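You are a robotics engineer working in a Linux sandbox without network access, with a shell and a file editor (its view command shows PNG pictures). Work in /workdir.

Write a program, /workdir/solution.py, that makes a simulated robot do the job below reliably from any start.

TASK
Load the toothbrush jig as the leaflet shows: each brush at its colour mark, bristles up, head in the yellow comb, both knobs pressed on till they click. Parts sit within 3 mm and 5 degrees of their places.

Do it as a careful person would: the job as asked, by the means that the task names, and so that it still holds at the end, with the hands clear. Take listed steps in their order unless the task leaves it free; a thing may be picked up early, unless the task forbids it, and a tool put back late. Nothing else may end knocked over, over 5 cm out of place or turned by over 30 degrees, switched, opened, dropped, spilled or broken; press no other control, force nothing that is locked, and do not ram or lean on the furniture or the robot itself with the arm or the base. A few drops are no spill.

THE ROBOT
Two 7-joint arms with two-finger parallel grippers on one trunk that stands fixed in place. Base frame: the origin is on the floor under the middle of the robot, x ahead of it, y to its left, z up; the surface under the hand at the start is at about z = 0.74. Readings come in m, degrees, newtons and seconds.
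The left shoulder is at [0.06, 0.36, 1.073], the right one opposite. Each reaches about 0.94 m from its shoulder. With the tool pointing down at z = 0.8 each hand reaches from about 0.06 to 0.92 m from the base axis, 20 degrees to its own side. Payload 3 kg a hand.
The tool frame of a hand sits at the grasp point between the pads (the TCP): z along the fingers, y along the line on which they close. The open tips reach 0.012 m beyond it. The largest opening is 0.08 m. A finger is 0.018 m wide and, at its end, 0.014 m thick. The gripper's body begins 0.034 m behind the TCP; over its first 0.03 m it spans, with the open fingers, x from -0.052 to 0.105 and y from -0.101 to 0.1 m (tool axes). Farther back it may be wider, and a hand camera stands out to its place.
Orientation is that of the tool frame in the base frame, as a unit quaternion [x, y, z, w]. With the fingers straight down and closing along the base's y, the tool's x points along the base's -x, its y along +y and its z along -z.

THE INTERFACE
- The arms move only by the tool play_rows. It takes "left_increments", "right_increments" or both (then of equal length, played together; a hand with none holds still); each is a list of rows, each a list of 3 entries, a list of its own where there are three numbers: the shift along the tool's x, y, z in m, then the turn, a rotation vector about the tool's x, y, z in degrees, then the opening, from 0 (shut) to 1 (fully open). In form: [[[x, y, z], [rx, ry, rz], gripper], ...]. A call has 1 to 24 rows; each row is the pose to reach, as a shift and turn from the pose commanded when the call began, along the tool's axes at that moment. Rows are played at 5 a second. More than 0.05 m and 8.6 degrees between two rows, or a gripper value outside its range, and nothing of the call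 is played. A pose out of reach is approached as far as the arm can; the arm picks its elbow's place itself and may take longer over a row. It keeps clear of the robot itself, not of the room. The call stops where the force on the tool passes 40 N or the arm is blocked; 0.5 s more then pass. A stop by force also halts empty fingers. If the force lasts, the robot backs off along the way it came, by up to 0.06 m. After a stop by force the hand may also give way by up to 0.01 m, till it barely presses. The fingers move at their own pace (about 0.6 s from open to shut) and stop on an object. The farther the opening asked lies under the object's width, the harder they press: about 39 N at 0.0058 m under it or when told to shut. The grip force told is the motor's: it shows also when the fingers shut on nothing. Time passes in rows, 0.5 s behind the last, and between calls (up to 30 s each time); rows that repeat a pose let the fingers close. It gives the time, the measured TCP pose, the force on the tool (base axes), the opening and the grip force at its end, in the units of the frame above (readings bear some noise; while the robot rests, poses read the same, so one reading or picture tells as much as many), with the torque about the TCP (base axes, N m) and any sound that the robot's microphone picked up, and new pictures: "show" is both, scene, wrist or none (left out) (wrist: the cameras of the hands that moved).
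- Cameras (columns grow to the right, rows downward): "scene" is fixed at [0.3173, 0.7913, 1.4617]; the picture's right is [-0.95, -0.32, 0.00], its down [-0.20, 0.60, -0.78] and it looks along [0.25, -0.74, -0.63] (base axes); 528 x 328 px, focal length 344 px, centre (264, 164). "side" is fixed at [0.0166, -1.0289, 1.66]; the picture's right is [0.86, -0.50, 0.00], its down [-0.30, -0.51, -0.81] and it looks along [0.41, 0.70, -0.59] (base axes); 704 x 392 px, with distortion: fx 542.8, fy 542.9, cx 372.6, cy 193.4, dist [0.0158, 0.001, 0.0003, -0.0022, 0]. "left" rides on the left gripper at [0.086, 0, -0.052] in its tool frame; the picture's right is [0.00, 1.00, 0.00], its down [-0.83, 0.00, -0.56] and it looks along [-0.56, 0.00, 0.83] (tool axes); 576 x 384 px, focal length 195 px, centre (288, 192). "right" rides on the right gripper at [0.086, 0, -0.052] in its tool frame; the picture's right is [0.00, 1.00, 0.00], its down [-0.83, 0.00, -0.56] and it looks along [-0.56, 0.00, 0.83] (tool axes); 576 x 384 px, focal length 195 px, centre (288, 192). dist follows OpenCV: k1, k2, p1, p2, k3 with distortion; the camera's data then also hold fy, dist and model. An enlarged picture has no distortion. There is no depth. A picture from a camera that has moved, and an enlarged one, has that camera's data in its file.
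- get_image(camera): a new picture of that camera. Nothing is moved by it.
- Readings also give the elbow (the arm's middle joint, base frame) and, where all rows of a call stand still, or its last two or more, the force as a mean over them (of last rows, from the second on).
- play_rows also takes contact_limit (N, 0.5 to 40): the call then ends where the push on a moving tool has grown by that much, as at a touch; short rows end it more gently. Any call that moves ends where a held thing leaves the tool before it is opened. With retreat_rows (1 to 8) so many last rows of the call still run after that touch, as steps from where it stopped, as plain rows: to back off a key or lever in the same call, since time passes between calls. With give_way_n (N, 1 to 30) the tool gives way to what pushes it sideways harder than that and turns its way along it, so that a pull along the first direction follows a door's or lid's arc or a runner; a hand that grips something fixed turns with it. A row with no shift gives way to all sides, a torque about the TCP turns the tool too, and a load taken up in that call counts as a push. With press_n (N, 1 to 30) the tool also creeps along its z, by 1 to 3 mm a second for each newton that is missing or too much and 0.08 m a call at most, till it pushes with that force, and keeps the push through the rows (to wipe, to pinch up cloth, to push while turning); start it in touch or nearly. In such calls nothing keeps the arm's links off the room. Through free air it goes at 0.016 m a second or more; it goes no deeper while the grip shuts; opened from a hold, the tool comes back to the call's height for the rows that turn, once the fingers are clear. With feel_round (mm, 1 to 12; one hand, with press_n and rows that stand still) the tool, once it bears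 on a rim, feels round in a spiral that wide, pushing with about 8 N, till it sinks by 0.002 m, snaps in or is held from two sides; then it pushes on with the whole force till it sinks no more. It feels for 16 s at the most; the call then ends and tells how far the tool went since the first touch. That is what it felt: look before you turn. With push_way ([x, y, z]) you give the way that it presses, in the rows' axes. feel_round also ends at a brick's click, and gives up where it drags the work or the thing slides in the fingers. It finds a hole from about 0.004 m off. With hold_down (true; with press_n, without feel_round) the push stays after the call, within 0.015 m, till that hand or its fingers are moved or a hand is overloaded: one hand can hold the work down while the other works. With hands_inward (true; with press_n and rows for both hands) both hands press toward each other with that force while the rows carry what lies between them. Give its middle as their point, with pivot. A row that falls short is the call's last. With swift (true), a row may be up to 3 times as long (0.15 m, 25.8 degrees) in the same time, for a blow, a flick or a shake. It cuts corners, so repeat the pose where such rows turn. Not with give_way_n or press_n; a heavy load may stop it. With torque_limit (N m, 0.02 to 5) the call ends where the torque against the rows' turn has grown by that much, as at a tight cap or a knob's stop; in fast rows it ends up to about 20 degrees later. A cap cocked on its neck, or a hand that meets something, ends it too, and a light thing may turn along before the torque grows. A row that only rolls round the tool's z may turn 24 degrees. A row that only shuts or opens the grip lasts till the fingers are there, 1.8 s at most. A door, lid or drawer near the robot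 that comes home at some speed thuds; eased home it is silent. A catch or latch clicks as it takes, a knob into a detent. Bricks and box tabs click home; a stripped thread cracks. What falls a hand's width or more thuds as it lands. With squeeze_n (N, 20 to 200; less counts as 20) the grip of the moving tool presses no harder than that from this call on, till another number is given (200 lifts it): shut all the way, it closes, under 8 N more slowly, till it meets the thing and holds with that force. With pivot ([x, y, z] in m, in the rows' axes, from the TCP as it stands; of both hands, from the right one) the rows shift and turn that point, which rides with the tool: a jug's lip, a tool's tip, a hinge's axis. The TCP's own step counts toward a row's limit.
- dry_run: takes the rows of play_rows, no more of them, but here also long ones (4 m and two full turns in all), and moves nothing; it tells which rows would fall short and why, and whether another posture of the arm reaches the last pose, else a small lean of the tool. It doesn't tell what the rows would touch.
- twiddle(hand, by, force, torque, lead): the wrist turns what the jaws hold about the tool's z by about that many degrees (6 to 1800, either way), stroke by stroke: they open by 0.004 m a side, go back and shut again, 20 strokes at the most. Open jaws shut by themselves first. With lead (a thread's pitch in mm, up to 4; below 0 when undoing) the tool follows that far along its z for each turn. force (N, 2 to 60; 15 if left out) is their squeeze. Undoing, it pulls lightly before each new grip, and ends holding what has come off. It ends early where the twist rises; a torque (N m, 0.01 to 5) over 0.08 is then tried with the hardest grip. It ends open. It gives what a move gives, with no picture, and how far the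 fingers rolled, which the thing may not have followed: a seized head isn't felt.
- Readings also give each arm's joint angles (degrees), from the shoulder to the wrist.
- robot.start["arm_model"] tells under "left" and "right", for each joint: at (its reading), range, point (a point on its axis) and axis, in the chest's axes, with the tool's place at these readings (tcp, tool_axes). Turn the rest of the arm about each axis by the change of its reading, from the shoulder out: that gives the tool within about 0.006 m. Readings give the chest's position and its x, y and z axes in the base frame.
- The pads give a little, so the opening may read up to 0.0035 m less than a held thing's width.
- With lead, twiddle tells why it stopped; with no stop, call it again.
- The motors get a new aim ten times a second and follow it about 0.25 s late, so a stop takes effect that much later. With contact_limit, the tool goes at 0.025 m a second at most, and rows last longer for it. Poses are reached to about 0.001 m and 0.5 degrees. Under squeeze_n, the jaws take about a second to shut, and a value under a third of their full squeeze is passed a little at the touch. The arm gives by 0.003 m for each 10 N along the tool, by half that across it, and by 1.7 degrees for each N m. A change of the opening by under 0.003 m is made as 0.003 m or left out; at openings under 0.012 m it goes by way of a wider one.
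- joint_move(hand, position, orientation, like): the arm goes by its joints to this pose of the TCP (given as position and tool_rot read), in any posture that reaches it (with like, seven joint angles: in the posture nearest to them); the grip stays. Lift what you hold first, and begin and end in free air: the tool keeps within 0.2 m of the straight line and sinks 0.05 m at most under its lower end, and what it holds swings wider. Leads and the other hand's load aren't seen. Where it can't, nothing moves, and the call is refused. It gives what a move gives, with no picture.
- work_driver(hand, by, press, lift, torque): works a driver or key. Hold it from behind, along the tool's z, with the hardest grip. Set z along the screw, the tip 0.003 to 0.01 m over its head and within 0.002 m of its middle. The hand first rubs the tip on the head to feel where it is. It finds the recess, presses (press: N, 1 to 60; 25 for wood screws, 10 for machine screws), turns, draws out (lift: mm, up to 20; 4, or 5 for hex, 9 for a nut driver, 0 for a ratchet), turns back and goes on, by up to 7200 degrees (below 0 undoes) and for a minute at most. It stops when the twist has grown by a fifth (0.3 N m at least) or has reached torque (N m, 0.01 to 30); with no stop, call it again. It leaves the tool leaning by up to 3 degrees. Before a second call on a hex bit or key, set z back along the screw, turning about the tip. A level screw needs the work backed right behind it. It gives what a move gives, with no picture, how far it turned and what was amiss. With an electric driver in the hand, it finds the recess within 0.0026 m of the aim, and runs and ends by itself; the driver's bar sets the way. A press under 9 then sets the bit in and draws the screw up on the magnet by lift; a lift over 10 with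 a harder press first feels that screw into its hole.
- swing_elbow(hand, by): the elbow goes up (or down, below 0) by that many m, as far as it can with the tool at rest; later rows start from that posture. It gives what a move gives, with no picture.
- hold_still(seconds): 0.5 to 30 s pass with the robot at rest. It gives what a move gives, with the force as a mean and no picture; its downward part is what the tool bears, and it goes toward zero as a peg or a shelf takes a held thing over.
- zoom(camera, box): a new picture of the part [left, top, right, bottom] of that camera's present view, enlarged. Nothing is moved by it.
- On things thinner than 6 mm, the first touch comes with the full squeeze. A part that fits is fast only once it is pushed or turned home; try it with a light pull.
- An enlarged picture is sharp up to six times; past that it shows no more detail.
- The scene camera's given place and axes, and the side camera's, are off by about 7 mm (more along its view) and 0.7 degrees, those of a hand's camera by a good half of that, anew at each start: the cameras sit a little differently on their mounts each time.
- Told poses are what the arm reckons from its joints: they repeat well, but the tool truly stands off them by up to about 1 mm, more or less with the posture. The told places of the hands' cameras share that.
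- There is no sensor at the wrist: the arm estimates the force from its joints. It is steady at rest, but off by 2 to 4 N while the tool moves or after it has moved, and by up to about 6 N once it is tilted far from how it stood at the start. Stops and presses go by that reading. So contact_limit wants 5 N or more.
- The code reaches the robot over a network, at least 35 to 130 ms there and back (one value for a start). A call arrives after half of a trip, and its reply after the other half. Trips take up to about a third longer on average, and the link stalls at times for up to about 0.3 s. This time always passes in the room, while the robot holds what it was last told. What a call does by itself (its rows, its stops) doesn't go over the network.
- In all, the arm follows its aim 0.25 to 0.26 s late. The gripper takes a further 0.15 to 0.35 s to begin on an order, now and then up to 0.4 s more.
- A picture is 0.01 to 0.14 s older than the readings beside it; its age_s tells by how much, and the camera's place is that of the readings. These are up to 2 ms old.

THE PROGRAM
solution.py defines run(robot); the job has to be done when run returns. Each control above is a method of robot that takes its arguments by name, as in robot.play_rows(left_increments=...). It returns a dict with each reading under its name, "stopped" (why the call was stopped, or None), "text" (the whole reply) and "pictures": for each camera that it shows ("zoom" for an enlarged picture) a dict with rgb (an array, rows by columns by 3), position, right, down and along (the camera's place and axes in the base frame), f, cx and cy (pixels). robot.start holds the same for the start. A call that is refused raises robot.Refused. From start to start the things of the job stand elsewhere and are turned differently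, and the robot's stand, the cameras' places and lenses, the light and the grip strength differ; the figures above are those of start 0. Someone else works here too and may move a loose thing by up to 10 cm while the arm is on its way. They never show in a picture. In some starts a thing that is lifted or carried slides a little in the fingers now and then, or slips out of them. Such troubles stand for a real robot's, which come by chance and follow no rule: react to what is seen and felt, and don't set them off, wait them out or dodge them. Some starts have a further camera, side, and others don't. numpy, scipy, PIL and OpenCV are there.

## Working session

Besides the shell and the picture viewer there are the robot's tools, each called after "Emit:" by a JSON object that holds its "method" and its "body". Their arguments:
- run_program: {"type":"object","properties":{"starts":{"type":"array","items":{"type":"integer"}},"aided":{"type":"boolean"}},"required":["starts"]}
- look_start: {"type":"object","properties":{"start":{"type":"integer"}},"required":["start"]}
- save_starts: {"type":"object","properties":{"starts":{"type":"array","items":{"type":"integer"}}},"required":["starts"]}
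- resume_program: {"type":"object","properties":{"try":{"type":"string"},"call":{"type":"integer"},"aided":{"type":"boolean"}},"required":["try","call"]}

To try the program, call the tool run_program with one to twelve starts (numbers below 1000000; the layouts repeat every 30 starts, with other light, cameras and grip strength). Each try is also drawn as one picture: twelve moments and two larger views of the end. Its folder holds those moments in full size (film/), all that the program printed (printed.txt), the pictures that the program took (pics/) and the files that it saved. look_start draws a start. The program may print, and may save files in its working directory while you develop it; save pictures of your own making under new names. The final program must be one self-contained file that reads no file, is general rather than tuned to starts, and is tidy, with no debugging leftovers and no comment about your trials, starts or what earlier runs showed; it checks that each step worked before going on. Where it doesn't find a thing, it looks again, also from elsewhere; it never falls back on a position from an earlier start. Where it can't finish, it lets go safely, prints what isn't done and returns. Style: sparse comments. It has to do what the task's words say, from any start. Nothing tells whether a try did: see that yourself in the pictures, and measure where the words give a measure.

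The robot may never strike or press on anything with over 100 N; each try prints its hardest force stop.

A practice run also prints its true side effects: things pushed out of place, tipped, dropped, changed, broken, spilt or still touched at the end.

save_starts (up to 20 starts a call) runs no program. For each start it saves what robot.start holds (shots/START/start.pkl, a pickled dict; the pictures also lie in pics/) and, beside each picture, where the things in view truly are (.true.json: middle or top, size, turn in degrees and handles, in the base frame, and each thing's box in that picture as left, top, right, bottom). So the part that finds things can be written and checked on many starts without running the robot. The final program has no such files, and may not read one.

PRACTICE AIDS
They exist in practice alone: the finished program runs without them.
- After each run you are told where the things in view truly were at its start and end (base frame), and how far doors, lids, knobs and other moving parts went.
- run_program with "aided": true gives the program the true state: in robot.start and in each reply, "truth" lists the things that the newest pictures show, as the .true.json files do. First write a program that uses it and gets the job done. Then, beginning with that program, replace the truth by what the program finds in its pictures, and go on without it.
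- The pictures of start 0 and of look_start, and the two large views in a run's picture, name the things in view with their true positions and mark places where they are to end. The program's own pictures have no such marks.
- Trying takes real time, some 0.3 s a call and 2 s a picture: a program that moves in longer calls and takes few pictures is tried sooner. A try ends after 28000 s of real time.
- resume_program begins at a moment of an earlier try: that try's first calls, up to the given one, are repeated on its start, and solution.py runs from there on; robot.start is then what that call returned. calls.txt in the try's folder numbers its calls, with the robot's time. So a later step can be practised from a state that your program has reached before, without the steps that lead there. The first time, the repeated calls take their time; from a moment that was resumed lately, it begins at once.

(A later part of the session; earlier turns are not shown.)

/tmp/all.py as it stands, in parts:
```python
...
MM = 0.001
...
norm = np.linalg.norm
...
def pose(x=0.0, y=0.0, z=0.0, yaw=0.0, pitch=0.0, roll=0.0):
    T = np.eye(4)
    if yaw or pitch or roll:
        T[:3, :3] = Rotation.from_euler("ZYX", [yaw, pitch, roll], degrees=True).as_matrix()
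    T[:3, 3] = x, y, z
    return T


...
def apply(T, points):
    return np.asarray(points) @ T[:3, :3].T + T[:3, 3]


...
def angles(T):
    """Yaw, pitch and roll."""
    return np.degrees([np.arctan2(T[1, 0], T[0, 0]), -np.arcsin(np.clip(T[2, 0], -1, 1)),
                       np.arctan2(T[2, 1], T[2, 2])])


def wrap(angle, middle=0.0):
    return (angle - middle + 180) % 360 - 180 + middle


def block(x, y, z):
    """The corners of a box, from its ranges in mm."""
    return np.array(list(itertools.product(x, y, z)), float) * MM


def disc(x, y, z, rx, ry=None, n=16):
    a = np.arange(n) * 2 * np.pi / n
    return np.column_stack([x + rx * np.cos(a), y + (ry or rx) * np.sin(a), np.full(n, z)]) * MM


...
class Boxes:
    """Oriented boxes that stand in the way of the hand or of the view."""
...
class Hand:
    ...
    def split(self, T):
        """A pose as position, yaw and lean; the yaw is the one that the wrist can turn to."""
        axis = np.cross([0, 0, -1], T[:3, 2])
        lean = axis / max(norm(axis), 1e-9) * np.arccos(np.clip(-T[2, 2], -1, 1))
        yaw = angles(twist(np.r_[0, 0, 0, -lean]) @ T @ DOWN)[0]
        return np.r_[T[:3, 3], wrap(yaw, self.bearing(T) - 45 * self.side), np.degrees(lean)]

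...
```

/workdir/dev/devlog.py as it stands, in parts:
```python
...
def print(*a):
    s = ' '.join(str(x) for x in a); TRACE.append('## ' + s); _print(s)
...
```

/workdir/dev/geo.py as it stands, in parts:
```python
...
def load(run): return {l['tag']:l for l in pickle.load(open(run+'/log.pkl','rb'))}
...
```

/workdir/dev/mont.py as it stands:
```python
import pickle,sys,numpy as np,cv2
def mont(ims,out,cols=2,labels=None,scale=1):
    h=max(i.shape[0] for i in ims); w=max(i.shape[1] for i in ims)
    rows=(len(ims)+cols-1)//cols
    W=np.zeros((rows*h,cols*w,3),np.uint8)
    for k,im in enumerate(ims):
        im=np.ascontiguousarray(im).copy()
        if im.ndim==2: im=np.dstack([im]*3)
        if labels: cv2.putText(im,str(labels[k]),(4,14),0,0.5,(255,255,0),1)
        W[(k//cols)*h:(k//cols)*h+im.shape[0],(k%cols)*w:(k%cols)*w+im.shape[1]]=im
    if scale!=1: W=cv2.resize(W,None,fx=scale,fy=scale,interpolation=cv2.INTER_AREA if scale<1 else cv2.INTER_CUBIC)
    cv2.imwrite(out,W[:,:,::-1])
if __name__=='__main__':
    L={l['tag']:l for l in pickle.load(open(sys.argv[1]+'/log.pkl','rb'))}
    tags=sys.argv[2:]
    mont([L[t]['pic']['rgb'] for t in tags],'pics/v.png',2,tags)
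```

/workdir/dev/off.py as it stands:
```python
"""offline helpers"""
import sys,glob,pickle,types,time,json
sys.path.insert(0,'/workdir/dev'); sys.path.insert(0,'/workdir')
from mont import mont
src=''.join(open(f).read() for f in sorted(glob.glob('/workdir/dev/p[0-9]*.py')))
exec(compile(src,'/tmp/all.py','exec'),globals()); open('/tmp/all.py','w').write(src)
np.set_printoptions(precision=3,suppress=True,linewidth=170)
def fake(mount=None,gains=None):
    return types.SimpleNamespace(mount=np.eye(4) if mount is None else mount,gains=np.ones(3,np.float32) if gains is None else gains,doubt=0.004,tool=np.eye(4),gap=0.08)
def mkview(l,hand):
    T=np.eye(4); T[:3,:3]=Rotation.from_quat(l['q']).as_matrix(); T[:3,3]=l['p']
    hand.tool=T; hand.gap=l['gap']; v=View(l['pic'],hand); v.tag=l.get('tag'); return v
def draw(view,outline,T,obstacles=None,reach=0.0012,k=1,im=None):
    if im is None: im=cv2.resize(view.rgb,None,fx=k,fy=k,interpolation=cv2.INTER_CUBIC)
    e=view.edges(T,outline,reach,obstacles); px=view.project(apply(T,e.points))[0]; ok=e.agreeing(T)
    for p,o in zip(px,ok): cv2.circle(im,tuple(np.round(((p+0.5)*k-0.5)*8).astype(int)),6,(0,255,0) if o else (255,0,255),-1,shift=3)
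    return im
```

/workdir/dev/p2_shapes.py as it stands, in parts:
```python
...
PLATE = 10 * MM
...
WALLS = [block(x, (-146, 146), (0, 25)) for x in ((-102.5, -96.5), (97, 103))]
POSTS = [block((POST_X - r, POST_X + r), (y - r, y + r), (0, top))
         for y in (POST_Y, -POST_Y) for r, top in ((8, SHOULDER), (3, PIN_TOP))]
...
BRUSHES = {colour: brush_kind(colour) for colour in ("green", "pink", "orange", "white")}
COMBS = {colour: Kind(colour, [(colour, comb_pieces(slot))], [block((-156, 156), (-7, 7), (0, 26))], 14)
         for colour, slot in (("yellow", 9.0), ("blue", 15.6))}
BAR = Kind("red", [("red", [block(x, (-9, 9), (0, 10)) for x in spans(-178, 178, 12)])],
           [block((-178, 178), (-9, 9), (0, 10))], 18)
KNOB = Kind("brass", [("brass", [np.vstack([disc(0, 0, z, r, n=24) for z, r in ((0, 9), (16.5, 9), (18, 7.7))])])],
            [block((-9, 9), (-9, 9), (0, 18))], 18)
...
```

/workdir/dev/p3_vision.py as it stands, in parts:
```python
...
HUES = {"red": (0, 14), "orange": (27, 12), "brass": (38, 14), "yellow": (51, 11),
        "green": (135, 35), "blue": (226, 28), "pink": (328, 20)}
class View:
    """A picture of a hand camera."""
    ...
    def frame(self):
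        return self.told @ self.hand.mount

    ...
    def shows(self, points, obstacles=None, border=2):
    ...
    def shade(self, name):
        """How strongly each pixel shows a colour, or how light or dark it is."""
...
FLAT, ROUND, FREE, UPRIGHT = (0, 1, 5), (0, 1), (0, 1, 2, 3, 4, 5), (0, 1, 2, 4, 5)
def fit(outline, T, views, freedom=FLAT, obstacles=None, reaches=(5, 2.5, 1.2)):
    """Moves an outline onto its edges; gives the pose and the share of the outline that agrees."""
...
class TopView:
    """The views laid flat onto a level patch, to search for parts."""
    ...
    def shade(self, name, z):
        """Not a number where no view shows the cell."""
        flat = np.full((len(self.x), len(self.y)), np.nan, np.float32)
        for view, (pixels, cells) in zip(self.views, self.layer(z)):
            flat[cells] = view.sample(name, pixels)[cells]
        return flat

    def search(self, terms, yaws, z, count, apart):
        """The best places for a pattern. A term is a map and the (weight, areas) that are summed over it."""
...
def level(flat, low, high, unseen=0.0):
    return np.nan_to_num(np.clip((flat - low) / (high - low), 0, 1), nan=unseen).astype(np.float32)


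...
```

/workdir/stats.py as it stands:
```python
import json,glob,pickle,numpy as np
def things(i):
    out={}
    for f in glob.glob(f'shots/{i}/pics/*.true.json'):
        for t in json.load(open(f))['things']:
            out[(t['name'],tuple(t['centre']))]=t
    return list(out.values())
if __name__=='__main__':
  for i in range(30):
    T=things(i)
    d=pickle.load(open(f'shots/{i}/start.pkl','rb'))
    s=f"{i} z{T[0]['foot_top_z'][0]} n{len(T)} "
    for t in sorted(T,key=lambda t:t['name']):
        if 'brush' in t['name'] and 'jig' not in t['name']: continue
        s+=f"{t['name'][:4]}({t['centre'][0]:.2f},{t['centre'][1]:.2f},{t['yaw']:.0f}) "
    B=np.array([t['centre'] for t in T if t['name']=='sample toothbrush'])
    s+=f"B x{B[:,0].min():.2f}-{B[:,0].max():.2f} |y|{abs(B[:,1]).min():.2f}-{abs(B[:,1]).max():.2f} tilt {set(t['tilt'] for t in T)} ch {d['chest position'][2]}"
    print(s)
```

```bash
cd /workdir; ls runs | tail -3; cat runs/010*/trace.txt | cut -c1-220
```

```text
010_start0
010_start1
010_start2
0.0 l [532.1, 154.0, 1054.7] [0.1, 0.0, 0.0] gap 80.0 grip 0.0 F [0.0, 0.0, 0.0] M [0.0, 0.0, 0.0] q [19, -4, 5, 126, 0, 58, 23] v0 
0.0 r [444.1, -306.7, 1042.0] [0.1, 0.0, 0.0] gap 80.0 grip 0.1 F [0.0, 0.0, 0.0] M [0.0, 0.0, 0.0] q [3, -26, 5, 150, 2, 56, 6] v1 
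2.1 r [379.1, -500.5, 1000.2] [0.1, 0.0, 0.0] gap 80.0 grip 0.0 F [-1.2, -1.1, 0.4] M [0.22, -0.03, 0.06] q [-11, -31, -14, 160, -9, 51, -17] v2 
3.6 l [580.0, 80.1, 999.6] [0.0, 0.0, 0.0] gap 80.0 grip 0.0 F [-1.1, 1.0, 0.0] M [-0.14, -0.3, 0.08] q [22, 12, 7, 115, -2, 54, 30] v2 
#  [689.26, -50.26, 750.0, -0.28, -0.0, 0.0] 0.8256 ['green', 'green', 'pink', 'white', 'white', 'white', 'white', 'pink', 'orange', 'orange']
6.5 l [679.3, -0.5, 900.4] [0.1, 0.1, 0.1] gap 80.0 grip 0.0 F [-0.2, 1.3, -0.2] M [-0.26, -0.16, 0.08] q [25, 40, 6, 85, -5, 55, 33] v3 
9.4 l [639.3, -0.2, 880.4] [60.0, -0.4, -0.2] gap 80.0 grip 0.2 F [0.5, 0.3, -0.7] M [-0.19, -0.19, 0.13] q [35, 36, -4, 96, 3, 48, 90] v5 
12.7 l [609.0, 49.8, 870.1] [-0.1, -0.0, -25.1] gap 80.0 grip 0.1 F [1.4, -1.5, 0.6] M [0.3, -0.11, 0.16] q [42, 26, -14, 123, -32, 12, 61] v6 
16.1 l [639.8, 89.6, 889.8] [-45.1, 14.3, 14.4] gap 80.0 grip 0.0 F [-0.8, -0.6, -1.3] M [0.09, -0.36, -0.1] q [19, 40, 9, 86, -12, 75, -12] v7 
18.8 l [739.3, 79.8, 890.2] [-90.1, 0.2, -0.0] gap 80.0 grip 0.1 F [-1.6, -0.7, 0.6] M [0.06, -0.18, 0.04] q [9, 46, 18, 78, -16, 58, -60] v8 
22.7 l [748.9, 230.0, 1000.0] [0.1, -0.1, -0.2] gap 80.0 grip 0.1 F [-0.2, -0.8, -0.4] M [0.18, -0.03, -0.04] q [9, 31, 3, 86, -2, 64, 12] v11 
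25.4 l [429.0, 200.7, 1000.1] [0.1, -0.1, -0.2] gap 80.0 grip 0.1 F [1.3, -0.2, 1.2] M [0.04, 0.09, 0.04] q [15, -20, 8, 151, 4, 49, 20] v12 
## left [683.12, -50.46, 749.42, 0.02, -0.0, 0.0] 1.0 [-1.59, -3.33, -5.24, -0.18, 0.32, 0.53]
29.0 l [381.0, 499.1, 1001.4] [-0.0, 0.0, 0.3] gap 80.0 grip 0.0 F [0.5, -1.8, 0.6] M [0.22, -0.14, 0.11] q [-6, -31, -18, 159, -12, 52, -14] v13 
32.6 r [680.8, -100.3, 899.3] [0.1, 0.0, 0.0] gap 80.0 grip 0.1 F [0.7, -0.7, 1.5] M [0.07, 0.06, 0.07] q [16, 33, 8, 98, -5, 50, 26] v13 
35.5 r [639.9, -100.7, 880.4] [-60.4, -0.1, 0.1] gap 80.0 grip 0.0 F [-0.9, -1.2, 0.6] M [0.16, -0.03, 0.23] q [27, 29, -3, 108, 2, 43, 83] v15 
38.9 r [608.9, -150.4, 870.0] [0.4, 0.2, -24.8] gap 80.0 grip 0.1 F [-1.6, -0.6, 0.7] M [0.03, -0.13, 0.08] q [33, 21, -15, 132, -35, 5, 54] v16 
42.2 r [639.3, -190.4, 889.6] [44.7, -13.9, 14.1] gap 80.0 grip 0.1 F [0.1, 0.3, 0.2] M [-0.16, 0.23, -0.03] q [10, 32, 10, 98, -14, 69, -18] v17 
45.0 r [739.3, -179.9, 890.7] [89.8, -0.3, -0.2] gap 80.0 grip 0.0 F [0.0, -1.0, 0.3] M [-0.02, -0.11, -0.11] q [0, 40, 19, 89, -16, 53, -66] v18 
48.8 r [749.4, -330.8, 999.6] [0.0, 0.5, 0.0] gap 80.0 grip 0.1 F [-0.5, -0.4, -0.3] M [-0.11, 0.09, -0.03] q [0, 29, 3, 89, -1, 62, 3] v21 
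51.7 r [429.3, -301.5, 999.5] [0.0, -0.5, 0.0] gap 80.0 grip 0.2 F [0.3, 0.0, 1.3] M [0.07, 0.04, -0.06] q [3, -25, 6, 156, 3, 50, 7] v22 
## right [684.04, -49.92, 748.96, 0.16, -0.0, 0.0] 1.0 [-3.27, 1.91, 2.44, -0.08, 0.26, 0.21]
54.9 r [380.3, -499.7, 999.7] [0.3, 0.3, 0.1] gap 80.0 grip 0.1 F [-0.1, -0.8, 0.1] M [0.15, 0.07, -0.04] q [-11, -31, -13, 159, -8, 51, -18] v23 
## ggpwwwwpoo0.0 l [591.0, 318.3, 1008.6] [-0.0, 0.0, 0.0] gap 80.0 grip 0.0 F [0.0, 0.0, 0.0] M [0.0, 0.0, 0.0] q [5, 2, 0, 126, 0, 52, 4] v0 
0.0 r [564.0, -168.5, 1016.7] [0.1, 0.0, 0.0] gap 80.0 grip 0.1 F [0.0, 0.0, 0.0] M [0.0, 0.0, 0.0] q [16, 2, 5, 124, 0, 54, 21] v1 
3.0 r [378.2, -500.3, 1000.1] [-0.0, 0.0, 0.0] gap 80.0 grip 0.1 F [0.4, 0.5, -0.5] M [-0.26, 0.2, 0.07] q [-6, -32, -19, 160, -12, 52, -14] v2 
5.2 l [579.8, 79.8, 999.8] [0.0, 0.0, 0.0] gap 80.0 grip 0.0 F [0.5, -1.0, 0.9] M [0.06, -0.04, -0.1] q [18, 12, 10, 115, -3, 54, 30] v2 
#  [683.69, 151.88, 750.0, -0.47, -0.0, 0.0] 0.7877 ['green', 'green', 'pink', 'white', 'white', 'white', 'white', 'pink', 'orange', 'orange']
8.0 l [673.9, 202.8, 900.1] [0.0, 0.0, 0.0] gap 80.0 grip 0.0 F [0.5, 0.2, 1.7] M [-0.08, -0.05, 0.08] q [10, 27, 5, 108, -3, 45, 16] v3 
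10.8 l [634.1, 201.0, 880.3] [59.9, 0.2, -0.0] gap 80.0 grip 0.0 F [0.6, -0.9, 1.7] M [0.16, -0.1, -0.07] q [20, 23, -5, 117, 3, 40, 74] v5 
14.1 l [603.7, 251.7, 869.3] [0.0, -0.2, -25.0] gap 80.0 grip 0.0 F [1.8, -0.6, 2.2] M [-0.01, 0.13, 0.09] q [23, 18, -16, 140, -28, -2, 38] v6 
17.5 l [633.5, 291.9, 890.2] [-45.0, 14.0, 14.3] gap 80.0 grip 0.0 F [0.5, -0.8, 1.4] M [0.02, -0.2, 0.12] q [3, 27, 7, 107, -16, 64, -25] v7 
20.3 l [733.5, 281.9, 890.3] [-90.1, 0.1, -0.1] gap 80.0 grip 0.1 F [0.0, -1.4, 2.2] M [0.07, -0.01, 0.04] q [-9, 36, 18, 96, -14, 50, -75] v8 
24.2 l [743.1, 431.8, 1000.6] [0.0, 0.0, -0.1] gap 80.0 grip 0.0 F [0.7, -0.3, 2.8] M [-0.1, -0.15, 0.03] q [-7, 28, 1, 90, -1, 62, -6] v11 
27.1 l [423.6, 400.9, 1000.1] [-0.0, 0.0, -0.1] gap 80.0 grip 0.0 F [0.4, -2.8, 1.7] M [0.29, -0.01, 0.03] q [-7, -27, 1, 157, 0, 50, -7] v12 
## left [684.11, 149.74, 749.3, 0.03, -0.0, 0.0] 1.0 [-3.86, -0.9, 1.24, -0.31, 0.35, -0.03]
29.7 l [379.4, 499.3, 1000.9] [0.3, 0.1, 0.1] gap 80.0 grip 0.0 F [0.5, -1.3, 1.4] M [0.18, -0.15, 0.12] q [-15, -31, -9, 160, -6, 51, -18] v13 
34.0 r [675.8, 101.6, 899.1] [0.1, -0.1, 0.1] gap 80.0 grip 0.0 F [0.0, -0.1, -0.2] M [-0.19, 0.13, 0.1] q [32, 53, 8, 64, -7, 64, 40] v13 
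36.9 r [633.2, 101.7, 880.8] [-60.3, 0.2, -0.3] gap 80.0 grip 0.1 F [0.6, 0.1, 0.3] M [-0.06, 0.29, -0.02] q [40, 46, -2, 79, 2, 55, 98] v15 
40.3 r [604.1, 53.2, 869.8] [0.1, -0.1, -24.6] gap 80.0 grip 0.1 F [0.0, 1.1, -0.1] M [-0.1, 0.1, -0.24] q [46, 33, -9, 110, -31, 21, 66] v16 
43.7 r [633.4, 10.9, 890.0] [45.1, -14.0, 13.9] gap 80.0 grip 0.0 F [-0.8, 0.4, -0.8] M [-0.15, 0.27, 0.11] q [26, 49, 12, 70, -13, 82, -6] v17 
46.5 r [733.7, 22.0, 890.3] [89.8, -0.3, 0.0] gap 80.0 grip 0.0 F [-0.8, 0.3, -0.1] M [-0.19, 0.1, 0.12] q [18, 56, 20, 61, -18, 66, -53] v18 
50.3 r [743.8, -128.4, 999.8] [0.1, 0.3, 0.0] gap 80.0 grip 0.0 F [0.2, 0.4, -1.0] M [-0.11, 0.1, -0.06] q [15, 35, 6, 79, -3, 66, 20] v21 
53.1 r [424.4, -98.0, 999.9] [0.0, -0.2, 0.0] gap 80.0 grip 0.0 F [0.7, 0.3, -0.2] M [0.06, 0.22, 0.05] q [22, -12, 13, 143, 3, 49, 33] v22 
## right [682.83, 150.48, 749.01, 0.04, -0.0, 0.0] 1.0 [-0.09, -0.64, 0.77, -0.05, 0.12, -0.09]
57.3 r [378.4, -500.2, 999.5] [0.0, 0.0, 0.1] gap 80.0 grip 0.1 F [0.3, 0.7, -0.2] M [-0.26, 0.28, 0.04] q [-3, -32, -22, 160, -14, 52, -12] v23 
## ggpwwwwpoo0.0 l [474.9, 216.3, 1052.3] [-0.0, 0.0, 0.0] gap 79.9 grip 0.1 F [0.0, 0.0, 0.0] M [0.0, 0.0, 0.0] q [11, -18, 8, 140, 3, 57, 17] v0 
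0.0 r [452.2, -245.6, 1092.4] [0.0, 0.0, 0.0] gap 79.9 grip 0.1 F [0.0, 0.0, 0.0] M [0.0, 0.0, 0.0] q [10, -26, 6, 141, 3, 64, 14] v1 
2.5 r [379.4, -500.1, 999.6] [0.1, 0.1, 0.0] gap 79.9 grip 0.0 F [1.4, -0.2, 0.0] M [-0.07, 0.09, 0.04] q [-7, -31, -17, 160, -11, 51, -15] v2 
4.3 l [579.6, 79.3, 1000.1] [0.0, 0.0, 0.0] gap 79.9 grip 0.0 F [-1.4, 0.1, -1.9] M [0.07, -0.14, -0.03] q [15, 12, 14, 114, -4, 54, 31] v2 
#  [681.92, 46.56, 750.0, 0.03, -0.0, 0.0] 0.5847 ['green', 'green', 'pink', 'white', 'white', 'white', 'white', 'pink', 'orange', 'orange']
6.9 l [672.0, 97.4, 900.0] [0.0, 0.0, 0.0] gap 79.9 grip 0.0 F [-0.4, -0.8, -0.2] M [0.15, -0.02, -0.04] q [14, 32, 10, 100, -7, 49, 28] v3 
9.7 l [632.4, 96.2, 879.7] [60.2, 0.1, -0.1] gap 79.9 grip 0.1 F [2.1, 1.1, -1.1] M [0.0, 0.21, -0.05] q [25, 28, 0, 109, 0, 42, 85] v5 
13.1 l [601.4, 146.7, 870.3] [0.0, -0.3, -25.0] gap 79.9 grip 0.2 F [-0.1, -0.5, -2.8] M [0.06, -0.17, -0.04] q [32, 21, -14, 133, -39, 5, 58] v6 
16.4 l [632.3, 186.7, 890.8] [-45.0, 14.3, 14.1] gap 79.9 grip 0.1 F [0.3, -2.0, -1.8] M [0.3, 0.09, -0.1] q [9, 32, 12, 100, -16, 69, -17] v7 
19.2 l [732.4, 176.5, 889.3] [-89.8, 0.1, 0.2] gap 79.9 grip 0.1 F [0.5, -1.9, -2.0] M [0.38, 0.08, -0.03] q [-2, 40, 21, 90, -17, 53, -65] v8 
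23.1 l [741.8, 326.1, 1000.2] [0.0, 0.0, -0.2] gap 79.9 grip 0.0 F [-1.4, -0.9, -2.7] M [0.03, -0.21, -0.14] q [-1, 27, 5, 92, -3, 61, 4] v11 
25.9 l [421.7, 298.1, 999.6] [-0.1, -0.0, -0.1] gap 79.9 grip 0.0 F [-0.4, -0.1, -2.2] M [0.08, -0.01, -0.11] q [1, -27, 9, 157, 5, 50, 5] v12 
## left [683.9, 50.8, 749.78, 0.1, -0.0, 0.0] 1.0 [0.74, 3.43, -4.31, -0.04, 0.33, 0.25]
29.1 l [380.4, 499.9, 1000.0] [-0.2, -0.1, 0.0] gap 79.9 grip 0.0 F [-1.1, -1.2, -1.4] M [0.17, -0.22, -0.08] q [-14, -30, -10, 160, -6, 51, -19] v13 
33.7 r [673.5, -4.2, 899.3] [0.1, 0.0, 0.0] gap 79.9 grip 0.0 F [0.4, -0.5, -0.5] M [0.24, -0.33, 0.06] q [24, 39, 7, 87, -6, 54, 33] v13 
37.3 r [631.4, -3.4, 880.2] [-60.0, 0.0, -0.2] gap 79.9 grip 0.0 F [1.2, 0.5, -0.1] M [0.08, -0.08, 0.17] q [35, 34, -3, 98, 2, 47, 90] v15 
40.6 r [601.8, -52.6, 870.7] [0.0, -0.2, -24.5] gap 79.9 grip 0.1 F [1.7, 1.1, -0.1] M [0.04, 0.04, 0.26] q [41, 25, -13, 124, -34, 12, 62] v16 
44.0 r [631.6, -94.1, 890.0] [44.9, -14.1, 13.6] gap 79.9 grip 0.1 F [0.3, 0.9, -1.8] M [-0.06, -0.07, 0.1] q [19, 37, 10, 90, -13, 73, -11] v17 
46.7 r [732.0, -83.7, 889.3] [90.0, -0.2, 0.4] gap 79.9 grip 0.1 F [-0.1, -0.6, -0.2] M [0.17, -0.18, -0.02] q [8, 45, 19, 81, -16, 57, -59] v18 
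50.5 r [741.7, -233.9, 999.1] [-0.3, 0.5, -0.0] gap 79.9 grip 0.1 F [0.6, 0.0, -1.1] M [0.19, -0.01, 0.1] q [8, 29, 3, 88, -1, 63, 11] v21 
53.2 r [421.8, -204.8, 999.0] [0.2, 0.0, -0.2] gap 79.9 grip 0.1 F [1.3, 1.0, -0.5] M [0.03, -0.22, 0.23] q [14, -22, 9, 153, 4, 48, 20] v22 
## right [683.0, 50.03, 749.71, 0.05, -0.0, 0.0] 1.0 [-6.02, -2.57, 6.91, -0.27, -0.03, 0.01]
56.9 r [379.7, -500.0, 1000.6] [0.0, -0.1, 0.2] gap 79.9 grip 0.1 F [0.0, 1.0, -0.9] M [0.0, -0.11, 0.07] q [-7, -31, -17, 159, -12, 52, -15] v23 
## ggpwwwwpoo
```

```bash
cd /workdir/dev; cat >> p3_vision.py <<'EOF'
def flat_block(x, y):
    return block(x, y, (0,))


def pattern(top, kind, table):
    """The terms that score about 1 where a part of this kind lies."""
    if kind in BRUSHES.values():
        body = [flat_block((-85, -22), (-4, 4)), flat_block((30, 62), (-2, 2))]
        around = [flat_block((-90, 90), (11 * s, 15 * s)) for s in (1, -1)]
        beyond = [flat_block((99 * s, 110 * s), (-5, 5)) for s in (1, -1)]
        neck = [flat_block((38, 58), (6 * s, 9 * s)) for s in (1, -1)]
        pads = [flat_block((-14, -3), (-2, 2)), flat_block((9, 23), (-3, 3))]
        head = [flat_block((68, 88), (-4, 4))]
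        if kind.colour != "white":
            flat = level(top.shade(kind.colour, table + 7 * MM), 0.12, 0.35)
            return [(flat, [(0.8, body), (0.25, head), (-0.8, around), (-0.2, beyond), (-0.2, neck), (-0.4, pads)])]
        light = np.nan_to_num(top.shade("light", table + 7 * MM))
        ridge = level(cv2.morphologyEx(light, cv2.MORPH_TOPHAT, np.ones((13, 13))), 0.03, 0.12)
        blue = level(top.shade("blue", table + 9 * MM), 0.08, 0.25)
        tinted = level(np.max([top.shade(c, table + 7 * MM) for c in HUES], 0), 0.15, 0.3)
        return [(ridge, [(0.5, body), (-0.4, around), (-0.1, beyond)]), (tinted, [(-0.7, body)]),
                (blue, [(0.4, pads), (0.1, head), (0.1, [flat_block((-94, -89), (-3, 3))]), (-0.4, around)])]
    low, high = (top.shade(kind.colour, table + z * MM) for z in ((2, 8) if kind is BAR else (3, 15)))
    flat = level(np.fmin(low, high), 0.12, 0.3)
    if kind is KNOB:
        ring = [disc(19 * np.cos(a), 19 * np.sin(a), 0, 4) for a in np.arange(12) * np.pi / 6]
        return [(flat, [(1.0, [disc(0, 0, 0, 8)]), (-2.0, ring)])]
    end, side = kind.half / MM, kind.width / MM / 2
    return [(flat, [(1.0, [flat_block((-end, end), (2 - side, side - 2))]),
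                    (-0.5, [flat_block((-end, end), ((side + 6) * s, (side + 12) * s)) for s in (1, -1)])])]


def settle(kind, T, views, obstacles):
    """The pose of a part that lies near T, and how well its outline agrees."""
    starts = [T]
    if kind in COMBS.values():
        starts += [T @ pose(x * MM) for x in (-10, 10, -20, 20)]
    fits = [fit(kind.outline, S, views, ROUND if kind is KNOB else FLAT, obstacles, (8, 4, 2, 1.2)) for S in starts]
    return max(fits, key=lambda result: result[1])


def detect(top, kind, count, table):
    """The poses of up to so many parts of a kind."""
    yaws = [0] if kind is KNOB else np.arange(0, 360, 4) if kind in BRUSHES.values() else np.arange(0, 180, 1.5)
    apart = (kind.half * 1.2 + 5 * MM, kind.width)
    found = []
    for score, T in top.search(pattern(top, kind, table), yaws, table, count + 2, apart):
        if score > 0.3:
            shown = [view for view in top.views if view.shows(apply(T, np.vstack(kind.solid))).any()]
            shown.sort(key=lambda view: norm(view.frame[:3, 3] - T[:3, 3]))
            T, agreement = settle(kind, T, shown[:2], top.obstacles)
            DEBUG.append((kind, score, agreement, T))
            if agreement > 0.55 and all(norm(T[:2, 3] - other[:2, 3]) > 10 * MM for _, other in found):
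                found.append((score + agreement, T))
    return [T for _, T in sorted(found, key=lambda item: -item[0])[:count]]


DEBUG = []


EOF
cat >> off.py <<'EOF'
def loadviews(run):
    L,EX=pickle.load(open(run+'/views.pkl','rb')); out=[]
    for l in L:
        h=fake(l['mount'],l['gains']); h.tool=l['tool']; h.gap=l['gap']; h.name=l['arm']; h.doubt=0.0015
        if l['arm'] in EX: h.mount=EX[l['arm']][1]
        v=View(dict(l['pic'],rgb=cv2.imdecode(l['png'],1)),h); v.tag=l['tag']; v.t=l['t']; out.append(v)
    return out,EX
from stats import things
def truthkind(t):
    return {'handle comb':COMBS['blue'],'neck comb':COMBS['yellow'],'keeper bar':BAR,'push knob':KNOB}.get(t['name'])
STOCK=[(COMBS['blue'],1),(COMBS['yellow'],1),(BAR,1),(KNOB,2),(BRUSHES['green'],2),(BRUSHES['pink'],2),(BRUSHES['orange'],2),(BRUSHES['white'],4)]
EOF
cat > td.py <<'EOF'
from off import *
for run in sys.argv[1:]:
    i=int(run.split('start')[-1])%30
    V,EX=loadviews(run); J=EX['left'][0]; V=[v for v in V if v.tag in('survey','first')][:7]
    t0=time.time()
    top=TopView(V,(0.63,J[1,3]),(0.40,0.68),Boxes([(J,WALLS+POSTS)]))
    T=things(i)
    for kind,n in STOCK:
        DEBUG.clear(); F=detect(top,kind,n,J[2,3]-PLATE); s=f'{kind.colour} {len(F)}/{n}: '
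        for k,sc,ag,P in DEBUG:
            t=min(T,key=lambda t:norm(np.array(t['centre'][:2])-P[:2,3])); e=(P[:2,3]-t['centre'][:2])*1000
            s+=f"[{sc:.2f} {ag:.2f} "+(f"{(e@P[:2,:2]).round(1)} {0 if k is KNOB else wrap(angles(P)[0]-t['yaw']):.1f}] " if norm(e)<30 else f"FALSE {P[:2,3]}] ")
        print(s)
    print(run,time.time()-t0)
EOF
python3 td.py ../runs/010_start*
```

```text
Traceback (most recent call last):
  File "/workdir/dev/td.py", line 11, in <module>
    t=min(T,key=lambda t:norm(np.array(t['centre'][:2])-P[:2,3])); e=(P[:2,3]-t['centre'][:2])*1000
ValueError: min() iterable argument is empty
```

```bash
cd /workdir; ls; ls dev runs; cat stats.py; cat dev/p1_geometry.py dev/p2_shapes.py
```

```text
__pycache__
dev
pics
runs
shots
solution.py
start0
stats.py
dev:
base0.py
build.sh
cal0.npy
cal1.py
cal2.pkl
cal2.py
devlog.py
geo.py
mont.py
off.py
p1_geometry.py
p2_shapes.py
p3_vision.py
p4_hand.py
t_survey.py
td.py
tj.py

runs:
003_start1
004_start0
005_start0
006_start0
007_start0
008_start0
009_start0
010_start0
010_start1
010_start2
import json,glob,pickle,numpy as np
def things(i):
    out={}
    for f in glob.glob(f'shots/{i}/pics/*.true.json'):
        for t in json.load(open(f))['things']:
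            out[(t['name'],tuple(t['centre']))]=t
    return list(out.values())
if __name__=='__main__':
  for i in range(30):
    T=things(i)
    d=pickle.load(open(f'shots/{i}/start.pkl','rb'))
    s=f"{i} z{T[0]['foot_top_z'][0]} n{len(T)} "
    for t in sorted(T,key=lambda t:t['name']):
        if 'brush' in t['name'] and 'jig' not in t['name']: continue
        s+=f"{t['name'][:4]}({t['centre'][0]:.2f},{t['centre'][1]:.2f},{t['yaw']:.0f}) "
    B=np.array([t['centre'] for t in T if t['name']=='sample toothbrush'])
    s+=f"B x{B[:,0].min():.2f}-{B[:,0].max():.2f} |y|{abs(B[:,1]).min():.2f}-{abs(B[:,1]).max():.2f} tilt {set(t['tilt'] for t in T)} ch {d['chest position'][2]}"
    print(s)
"""Loads the toothbrush jig: two combs, ten brushes, the keeper bar and two knobs.

Everything is measured with the hand cameras. Lengths are in m, angles in degrees.
Poses are 4 x 4 matrices in the base frame. A part's own frame sits in the middle of
its underside, with x along its length (towards the head of a brush).
"""
import itertools

import cv2
import numpy as np
from scipy.optimize import least_squares
from scipy.spatial.transform import Rotation

MM = 0.001
inv = np.linalg.inv
norm = np.linalg.norm


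class Trouble(Exception):
    """A step did not work; the parts have to be looked at again."""


# ---------------------------------------------------------------- geometry

def pose(x=0.0, y=0.0, z=0.0, yaw=0.0, pitch=0.0, roll=0.0):
    T = np.eye(4)
    if yaw or pitch or roll:
        T[:3, :3] = Rotation.from_euler("ZYX", [yaw, pitch, roll], degrees=True).as_matrix()
    T[:3, 3] = x, y, z
    return T


def twist(v):
    """The pose for a shift and a rotation vector in radians."""
    T = np.eye(4)
    T[:3, :3] = cv2.Rodrigues(np.array(v[3:6], float))[0]
    T[:3, 3] = v[:3]
    return T


def apply(T, points):
    return np.asarray(points) @ T[:3, :3].T + T[:3, 3]


def raised(T, height):
    return pose(z=height) @ T


def angles(T):
    """Yaw, pitch and roll."""
    return np.degrees([np.arctan2(T[1, 0], T[0, 0]), -np.arcsin(np.clip(T[2, 0], -1, 1)),
                       np.arctan2(T[2, 1], T[2, 2])])


def wrap(angle, middle=0.0):
    return (angle - middle + 180) % 360 - 180 + middle


def block(x, y, z):
    """The corners of a box, from its ranges in mm."""
    return np.array(list(itertools.product(x, y, z)), float) * MM


def disc(x, y, z, rx, ry=None, n=16):
    a = np.arange(n) * 2 * np.pi / n
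    return np.column_stack([x + rx * np.cos(a), y + (ry or rx) * np.sin(a), np.full(n, z)]) * MM


def spans(low, high, n):
    cuts = np.linspace(low, high, n + 1)
    return list(zip(cuts, cuts[1:]))


class Boxes:
    """Oriented boxes that stand in the way of the hand or of the view."""

    def __init__(self, placed):
        items = [(inv(T), piece.min(0), piece.max(0)) for T, pieces in placed for piece in pieces]
        self.items = [(T, (low + high) / 2, (high - low) / 2) for T, low, high in items]

    def clearance(self, points):
        """The signed distance of each point from the nearest box."""
        least = np.full(points.shape[:-1], 1.0)
        for T, middle, half in self.items:
            d = np.abs(apply(T, points) - middle) - half
            least = np.minimum(least, norm(np.maximum(d, 0), axis=-1) + np.minimum(d.max(-1), 0))
        return least

    def hide(self, eye, points, margin=0.0):
        """Which points the boxes hide from the eye."""
        hidden = np.zeros(len(points), bool)
        for T, middle, half in self.items:
            start = apply(T, eye) - middle
            ray = apply(T, points) - middle - start + 1e-12
            a, b = (-half - margin - start) / ray, (half + margin - start) / ray
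            near, far = np.minimum(a, b).max(1), np.maximum(a, b).min(1)
            hidden |= (near < far) & (near > 0) & (far < 1)
        return hidden


# ---------------------------------------------------------------- shapes
# An outline is a list of (shade, convex pieces); the shade is what sets it off in a picture.

PLATE = 10 * MM
SLOTS = [29 * (4.5 - i) for i in range(10)]
MARK_X, POST_X, POST_Y = -110.5, 5.5, 166
COMB_X = {"yellow": 48.5, "blue": -48.5}
COMB_FLOOR, SOCKET_TOP, SHOULDER, PIN_TOP = 16, 7.6, 29, 52.5


def socket(x, side):
    return [block((x - 12.4, x + 12.4), (156.7 * side, 161.8 * side), (0, SOCKET_TOP))] + [
        block((x + 7.6 * s, x + 12.4 * s), (140.2 * side, 156.7 * side), (0, SOCKET_TOP)) for s in (1, -1)]


def mark(y, inset=0):
    return block((MARK_X - 6.9 + inset, MARK_X + 6.9 - inset), (y - 10.4 + inset, y + 10.4 - inset), (0,))


SOCKETS = [piece for x in COMB_X.values() for side in (1, -1) for piece in socket(x, side)]
WALLS = [block(x, (-146, 146), (0, 25)) for x in ((-102.5, -96.5), (97, 103))]
POSTS = [block((POST_X - r, POST_X + r), (y - r, y + r), (0, top))
         for y in (POST_Y, -POST_Y) for r, top in ((8, SHOULDER), (3, PIN_TOP))]
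BASE = [block((-120, 105), (-179, 179), (-10, 0)), block((-12, 12), (-200, 200), (-10, -4))]
JIG_SOLID = BASE + WALLS + POSTS + SOCKETS
PLATE_RIM = [block(x, y, (0,)) for x in spans(-120, 105, 4) for y in spans(-179, 179, 6)]


def comb_pieces(slot):
    pieces = [block(x, (-7, 7), (0, COMB_FLOOR)) for x in spans(-156, 156, 12)]
    sides = [-156] + [y + s * slot / 2 for y in SLOTS[::-1] for s in (-1, 1)] + [156]
    for a, b in zip(sides[::2], sides[1::2]):
        pieces.append(np.vstack([block((a, b), (-7, 7), (COMB_FLOOR, 22)),
                                 block((a + 1.6, b - 1.6), (-7, 7), (26,))]))
    return pieces


def brush_pieces():
    sections = [(-89, 4.9, 8.6), (-75, 6.3, 10.2), (-50, 7.0, 11.0), (-25, 6.6, 11.0), (-5, 6.1, 11.0),
                (12, 6.2, 11.0), (27, 4.7, 9.3), (42, 3.4, 7.2), (55, 3.2, 6.2), (66, 5.2, 5.5),
                (76, 6.2, 5.3), (87, 5.0, 5.2), (93.5, 1.8, 4.5)]
    a = np.radians(np.arange(15, 360, 30))
    rings = [np.column_stack([np.full(12, x), 1.035 * w * np.cos(a), h / 2 * (1 + 1.035 * np.sin(a))]) * MM
             for x, w, h in sections]
    return [np.vstack(pair) for pair in zip(rings, rings[1:])]


BRUSH_BODY = brush_pieces()
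BRUSH_PADS = [disc(-8.5, 0, 10.6, 9.5, 4.0), disc(16, 0, 10.0, 11, 5.6)]
BRUSH_CAP = np.vstack([BRUSH_BODY[0][:12], block((-94.3,), (-2, 2), (2.5, 5.5))])
BRISTLES = block((66, 90), (-5, 5), (5, 17))


class Kind:
    def __init__(self, colour, outline, solid, width):
        self.colour, self.outline, self.solid, self.width = colour, outline, solid, width * MM
        self.half = max(piece[:, 0].max() for piece in solid)
        self.top = max(piece[:, 2].max() for piece in solid)


def brush_kind(colour):
    body, accent = ("light", "blue") if colour == "white" else (colour, "not " + colour)
    outline = [(body, BRUSH_BODY), (accent, BRUSH_PADS)] + [(accent, [BRUSH_CAP])] * (colour == "white")
    solid = [block((-94, 30), (-7, 7), (0, 11)), block((30, 62), (-4.5, 4.5), (0, 9)),
             block((62, 94), (-6.5, 6.5), (0, 18))]
    return Kind(colour, outline, solid, 13)


BRUSHES = {colour: brush_kind(colour) for colour in ("green", "pink", "orange", "white")}
COMBS = {colour: Kind(colour, [(colour, comb_pieces(slot))], [block((-156, 156), (-7, 7), (0, 26))], 14)
         for colour, slot in (("yellow", 9.0), ("blue", 15.6))}
BAR = Kind("red", [("red", [block(x, (-9, 9), (0, 10)) for x in spans(-178, 178, 12)])],
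           [block((-178, 178), (-9, 9), (0, 10))], 18)
KNOB = Kind("brass", [("brass", [np.vstack([disc(0, 0, z, r, n=24) for z, r in ((0, 9), (16.5, 9), (18, 7.7))])])],
            [block((-9, 9), (-9, 9), (0, 18))], 18)


def finger_pieces(gap):
    """Both fingers in the tool frame."""
    h = gap / MM / 2
    steps = (((-9, 9), 0, 14.5, (-5, 12)), ((-10, 10), 7, 20, (-13, -5)), ((-10.5, 10.5), 10, 26, (-34, -13)))
    return [block(x, (s * (h + a), s * (h + b)), z) for s in (1, -1) for x, a, b, z in steps]


PALM = [block((-24, 24), (-102, 102), (-60, -34))]
HAND_BODY = PALM + [block((-32, 32), (-103, 103), (-125, -60)), block((-53, -24), (-19, 19), (-82, -41)),
                    block((72, 108), (-15, 15), (-82, -42))]
```

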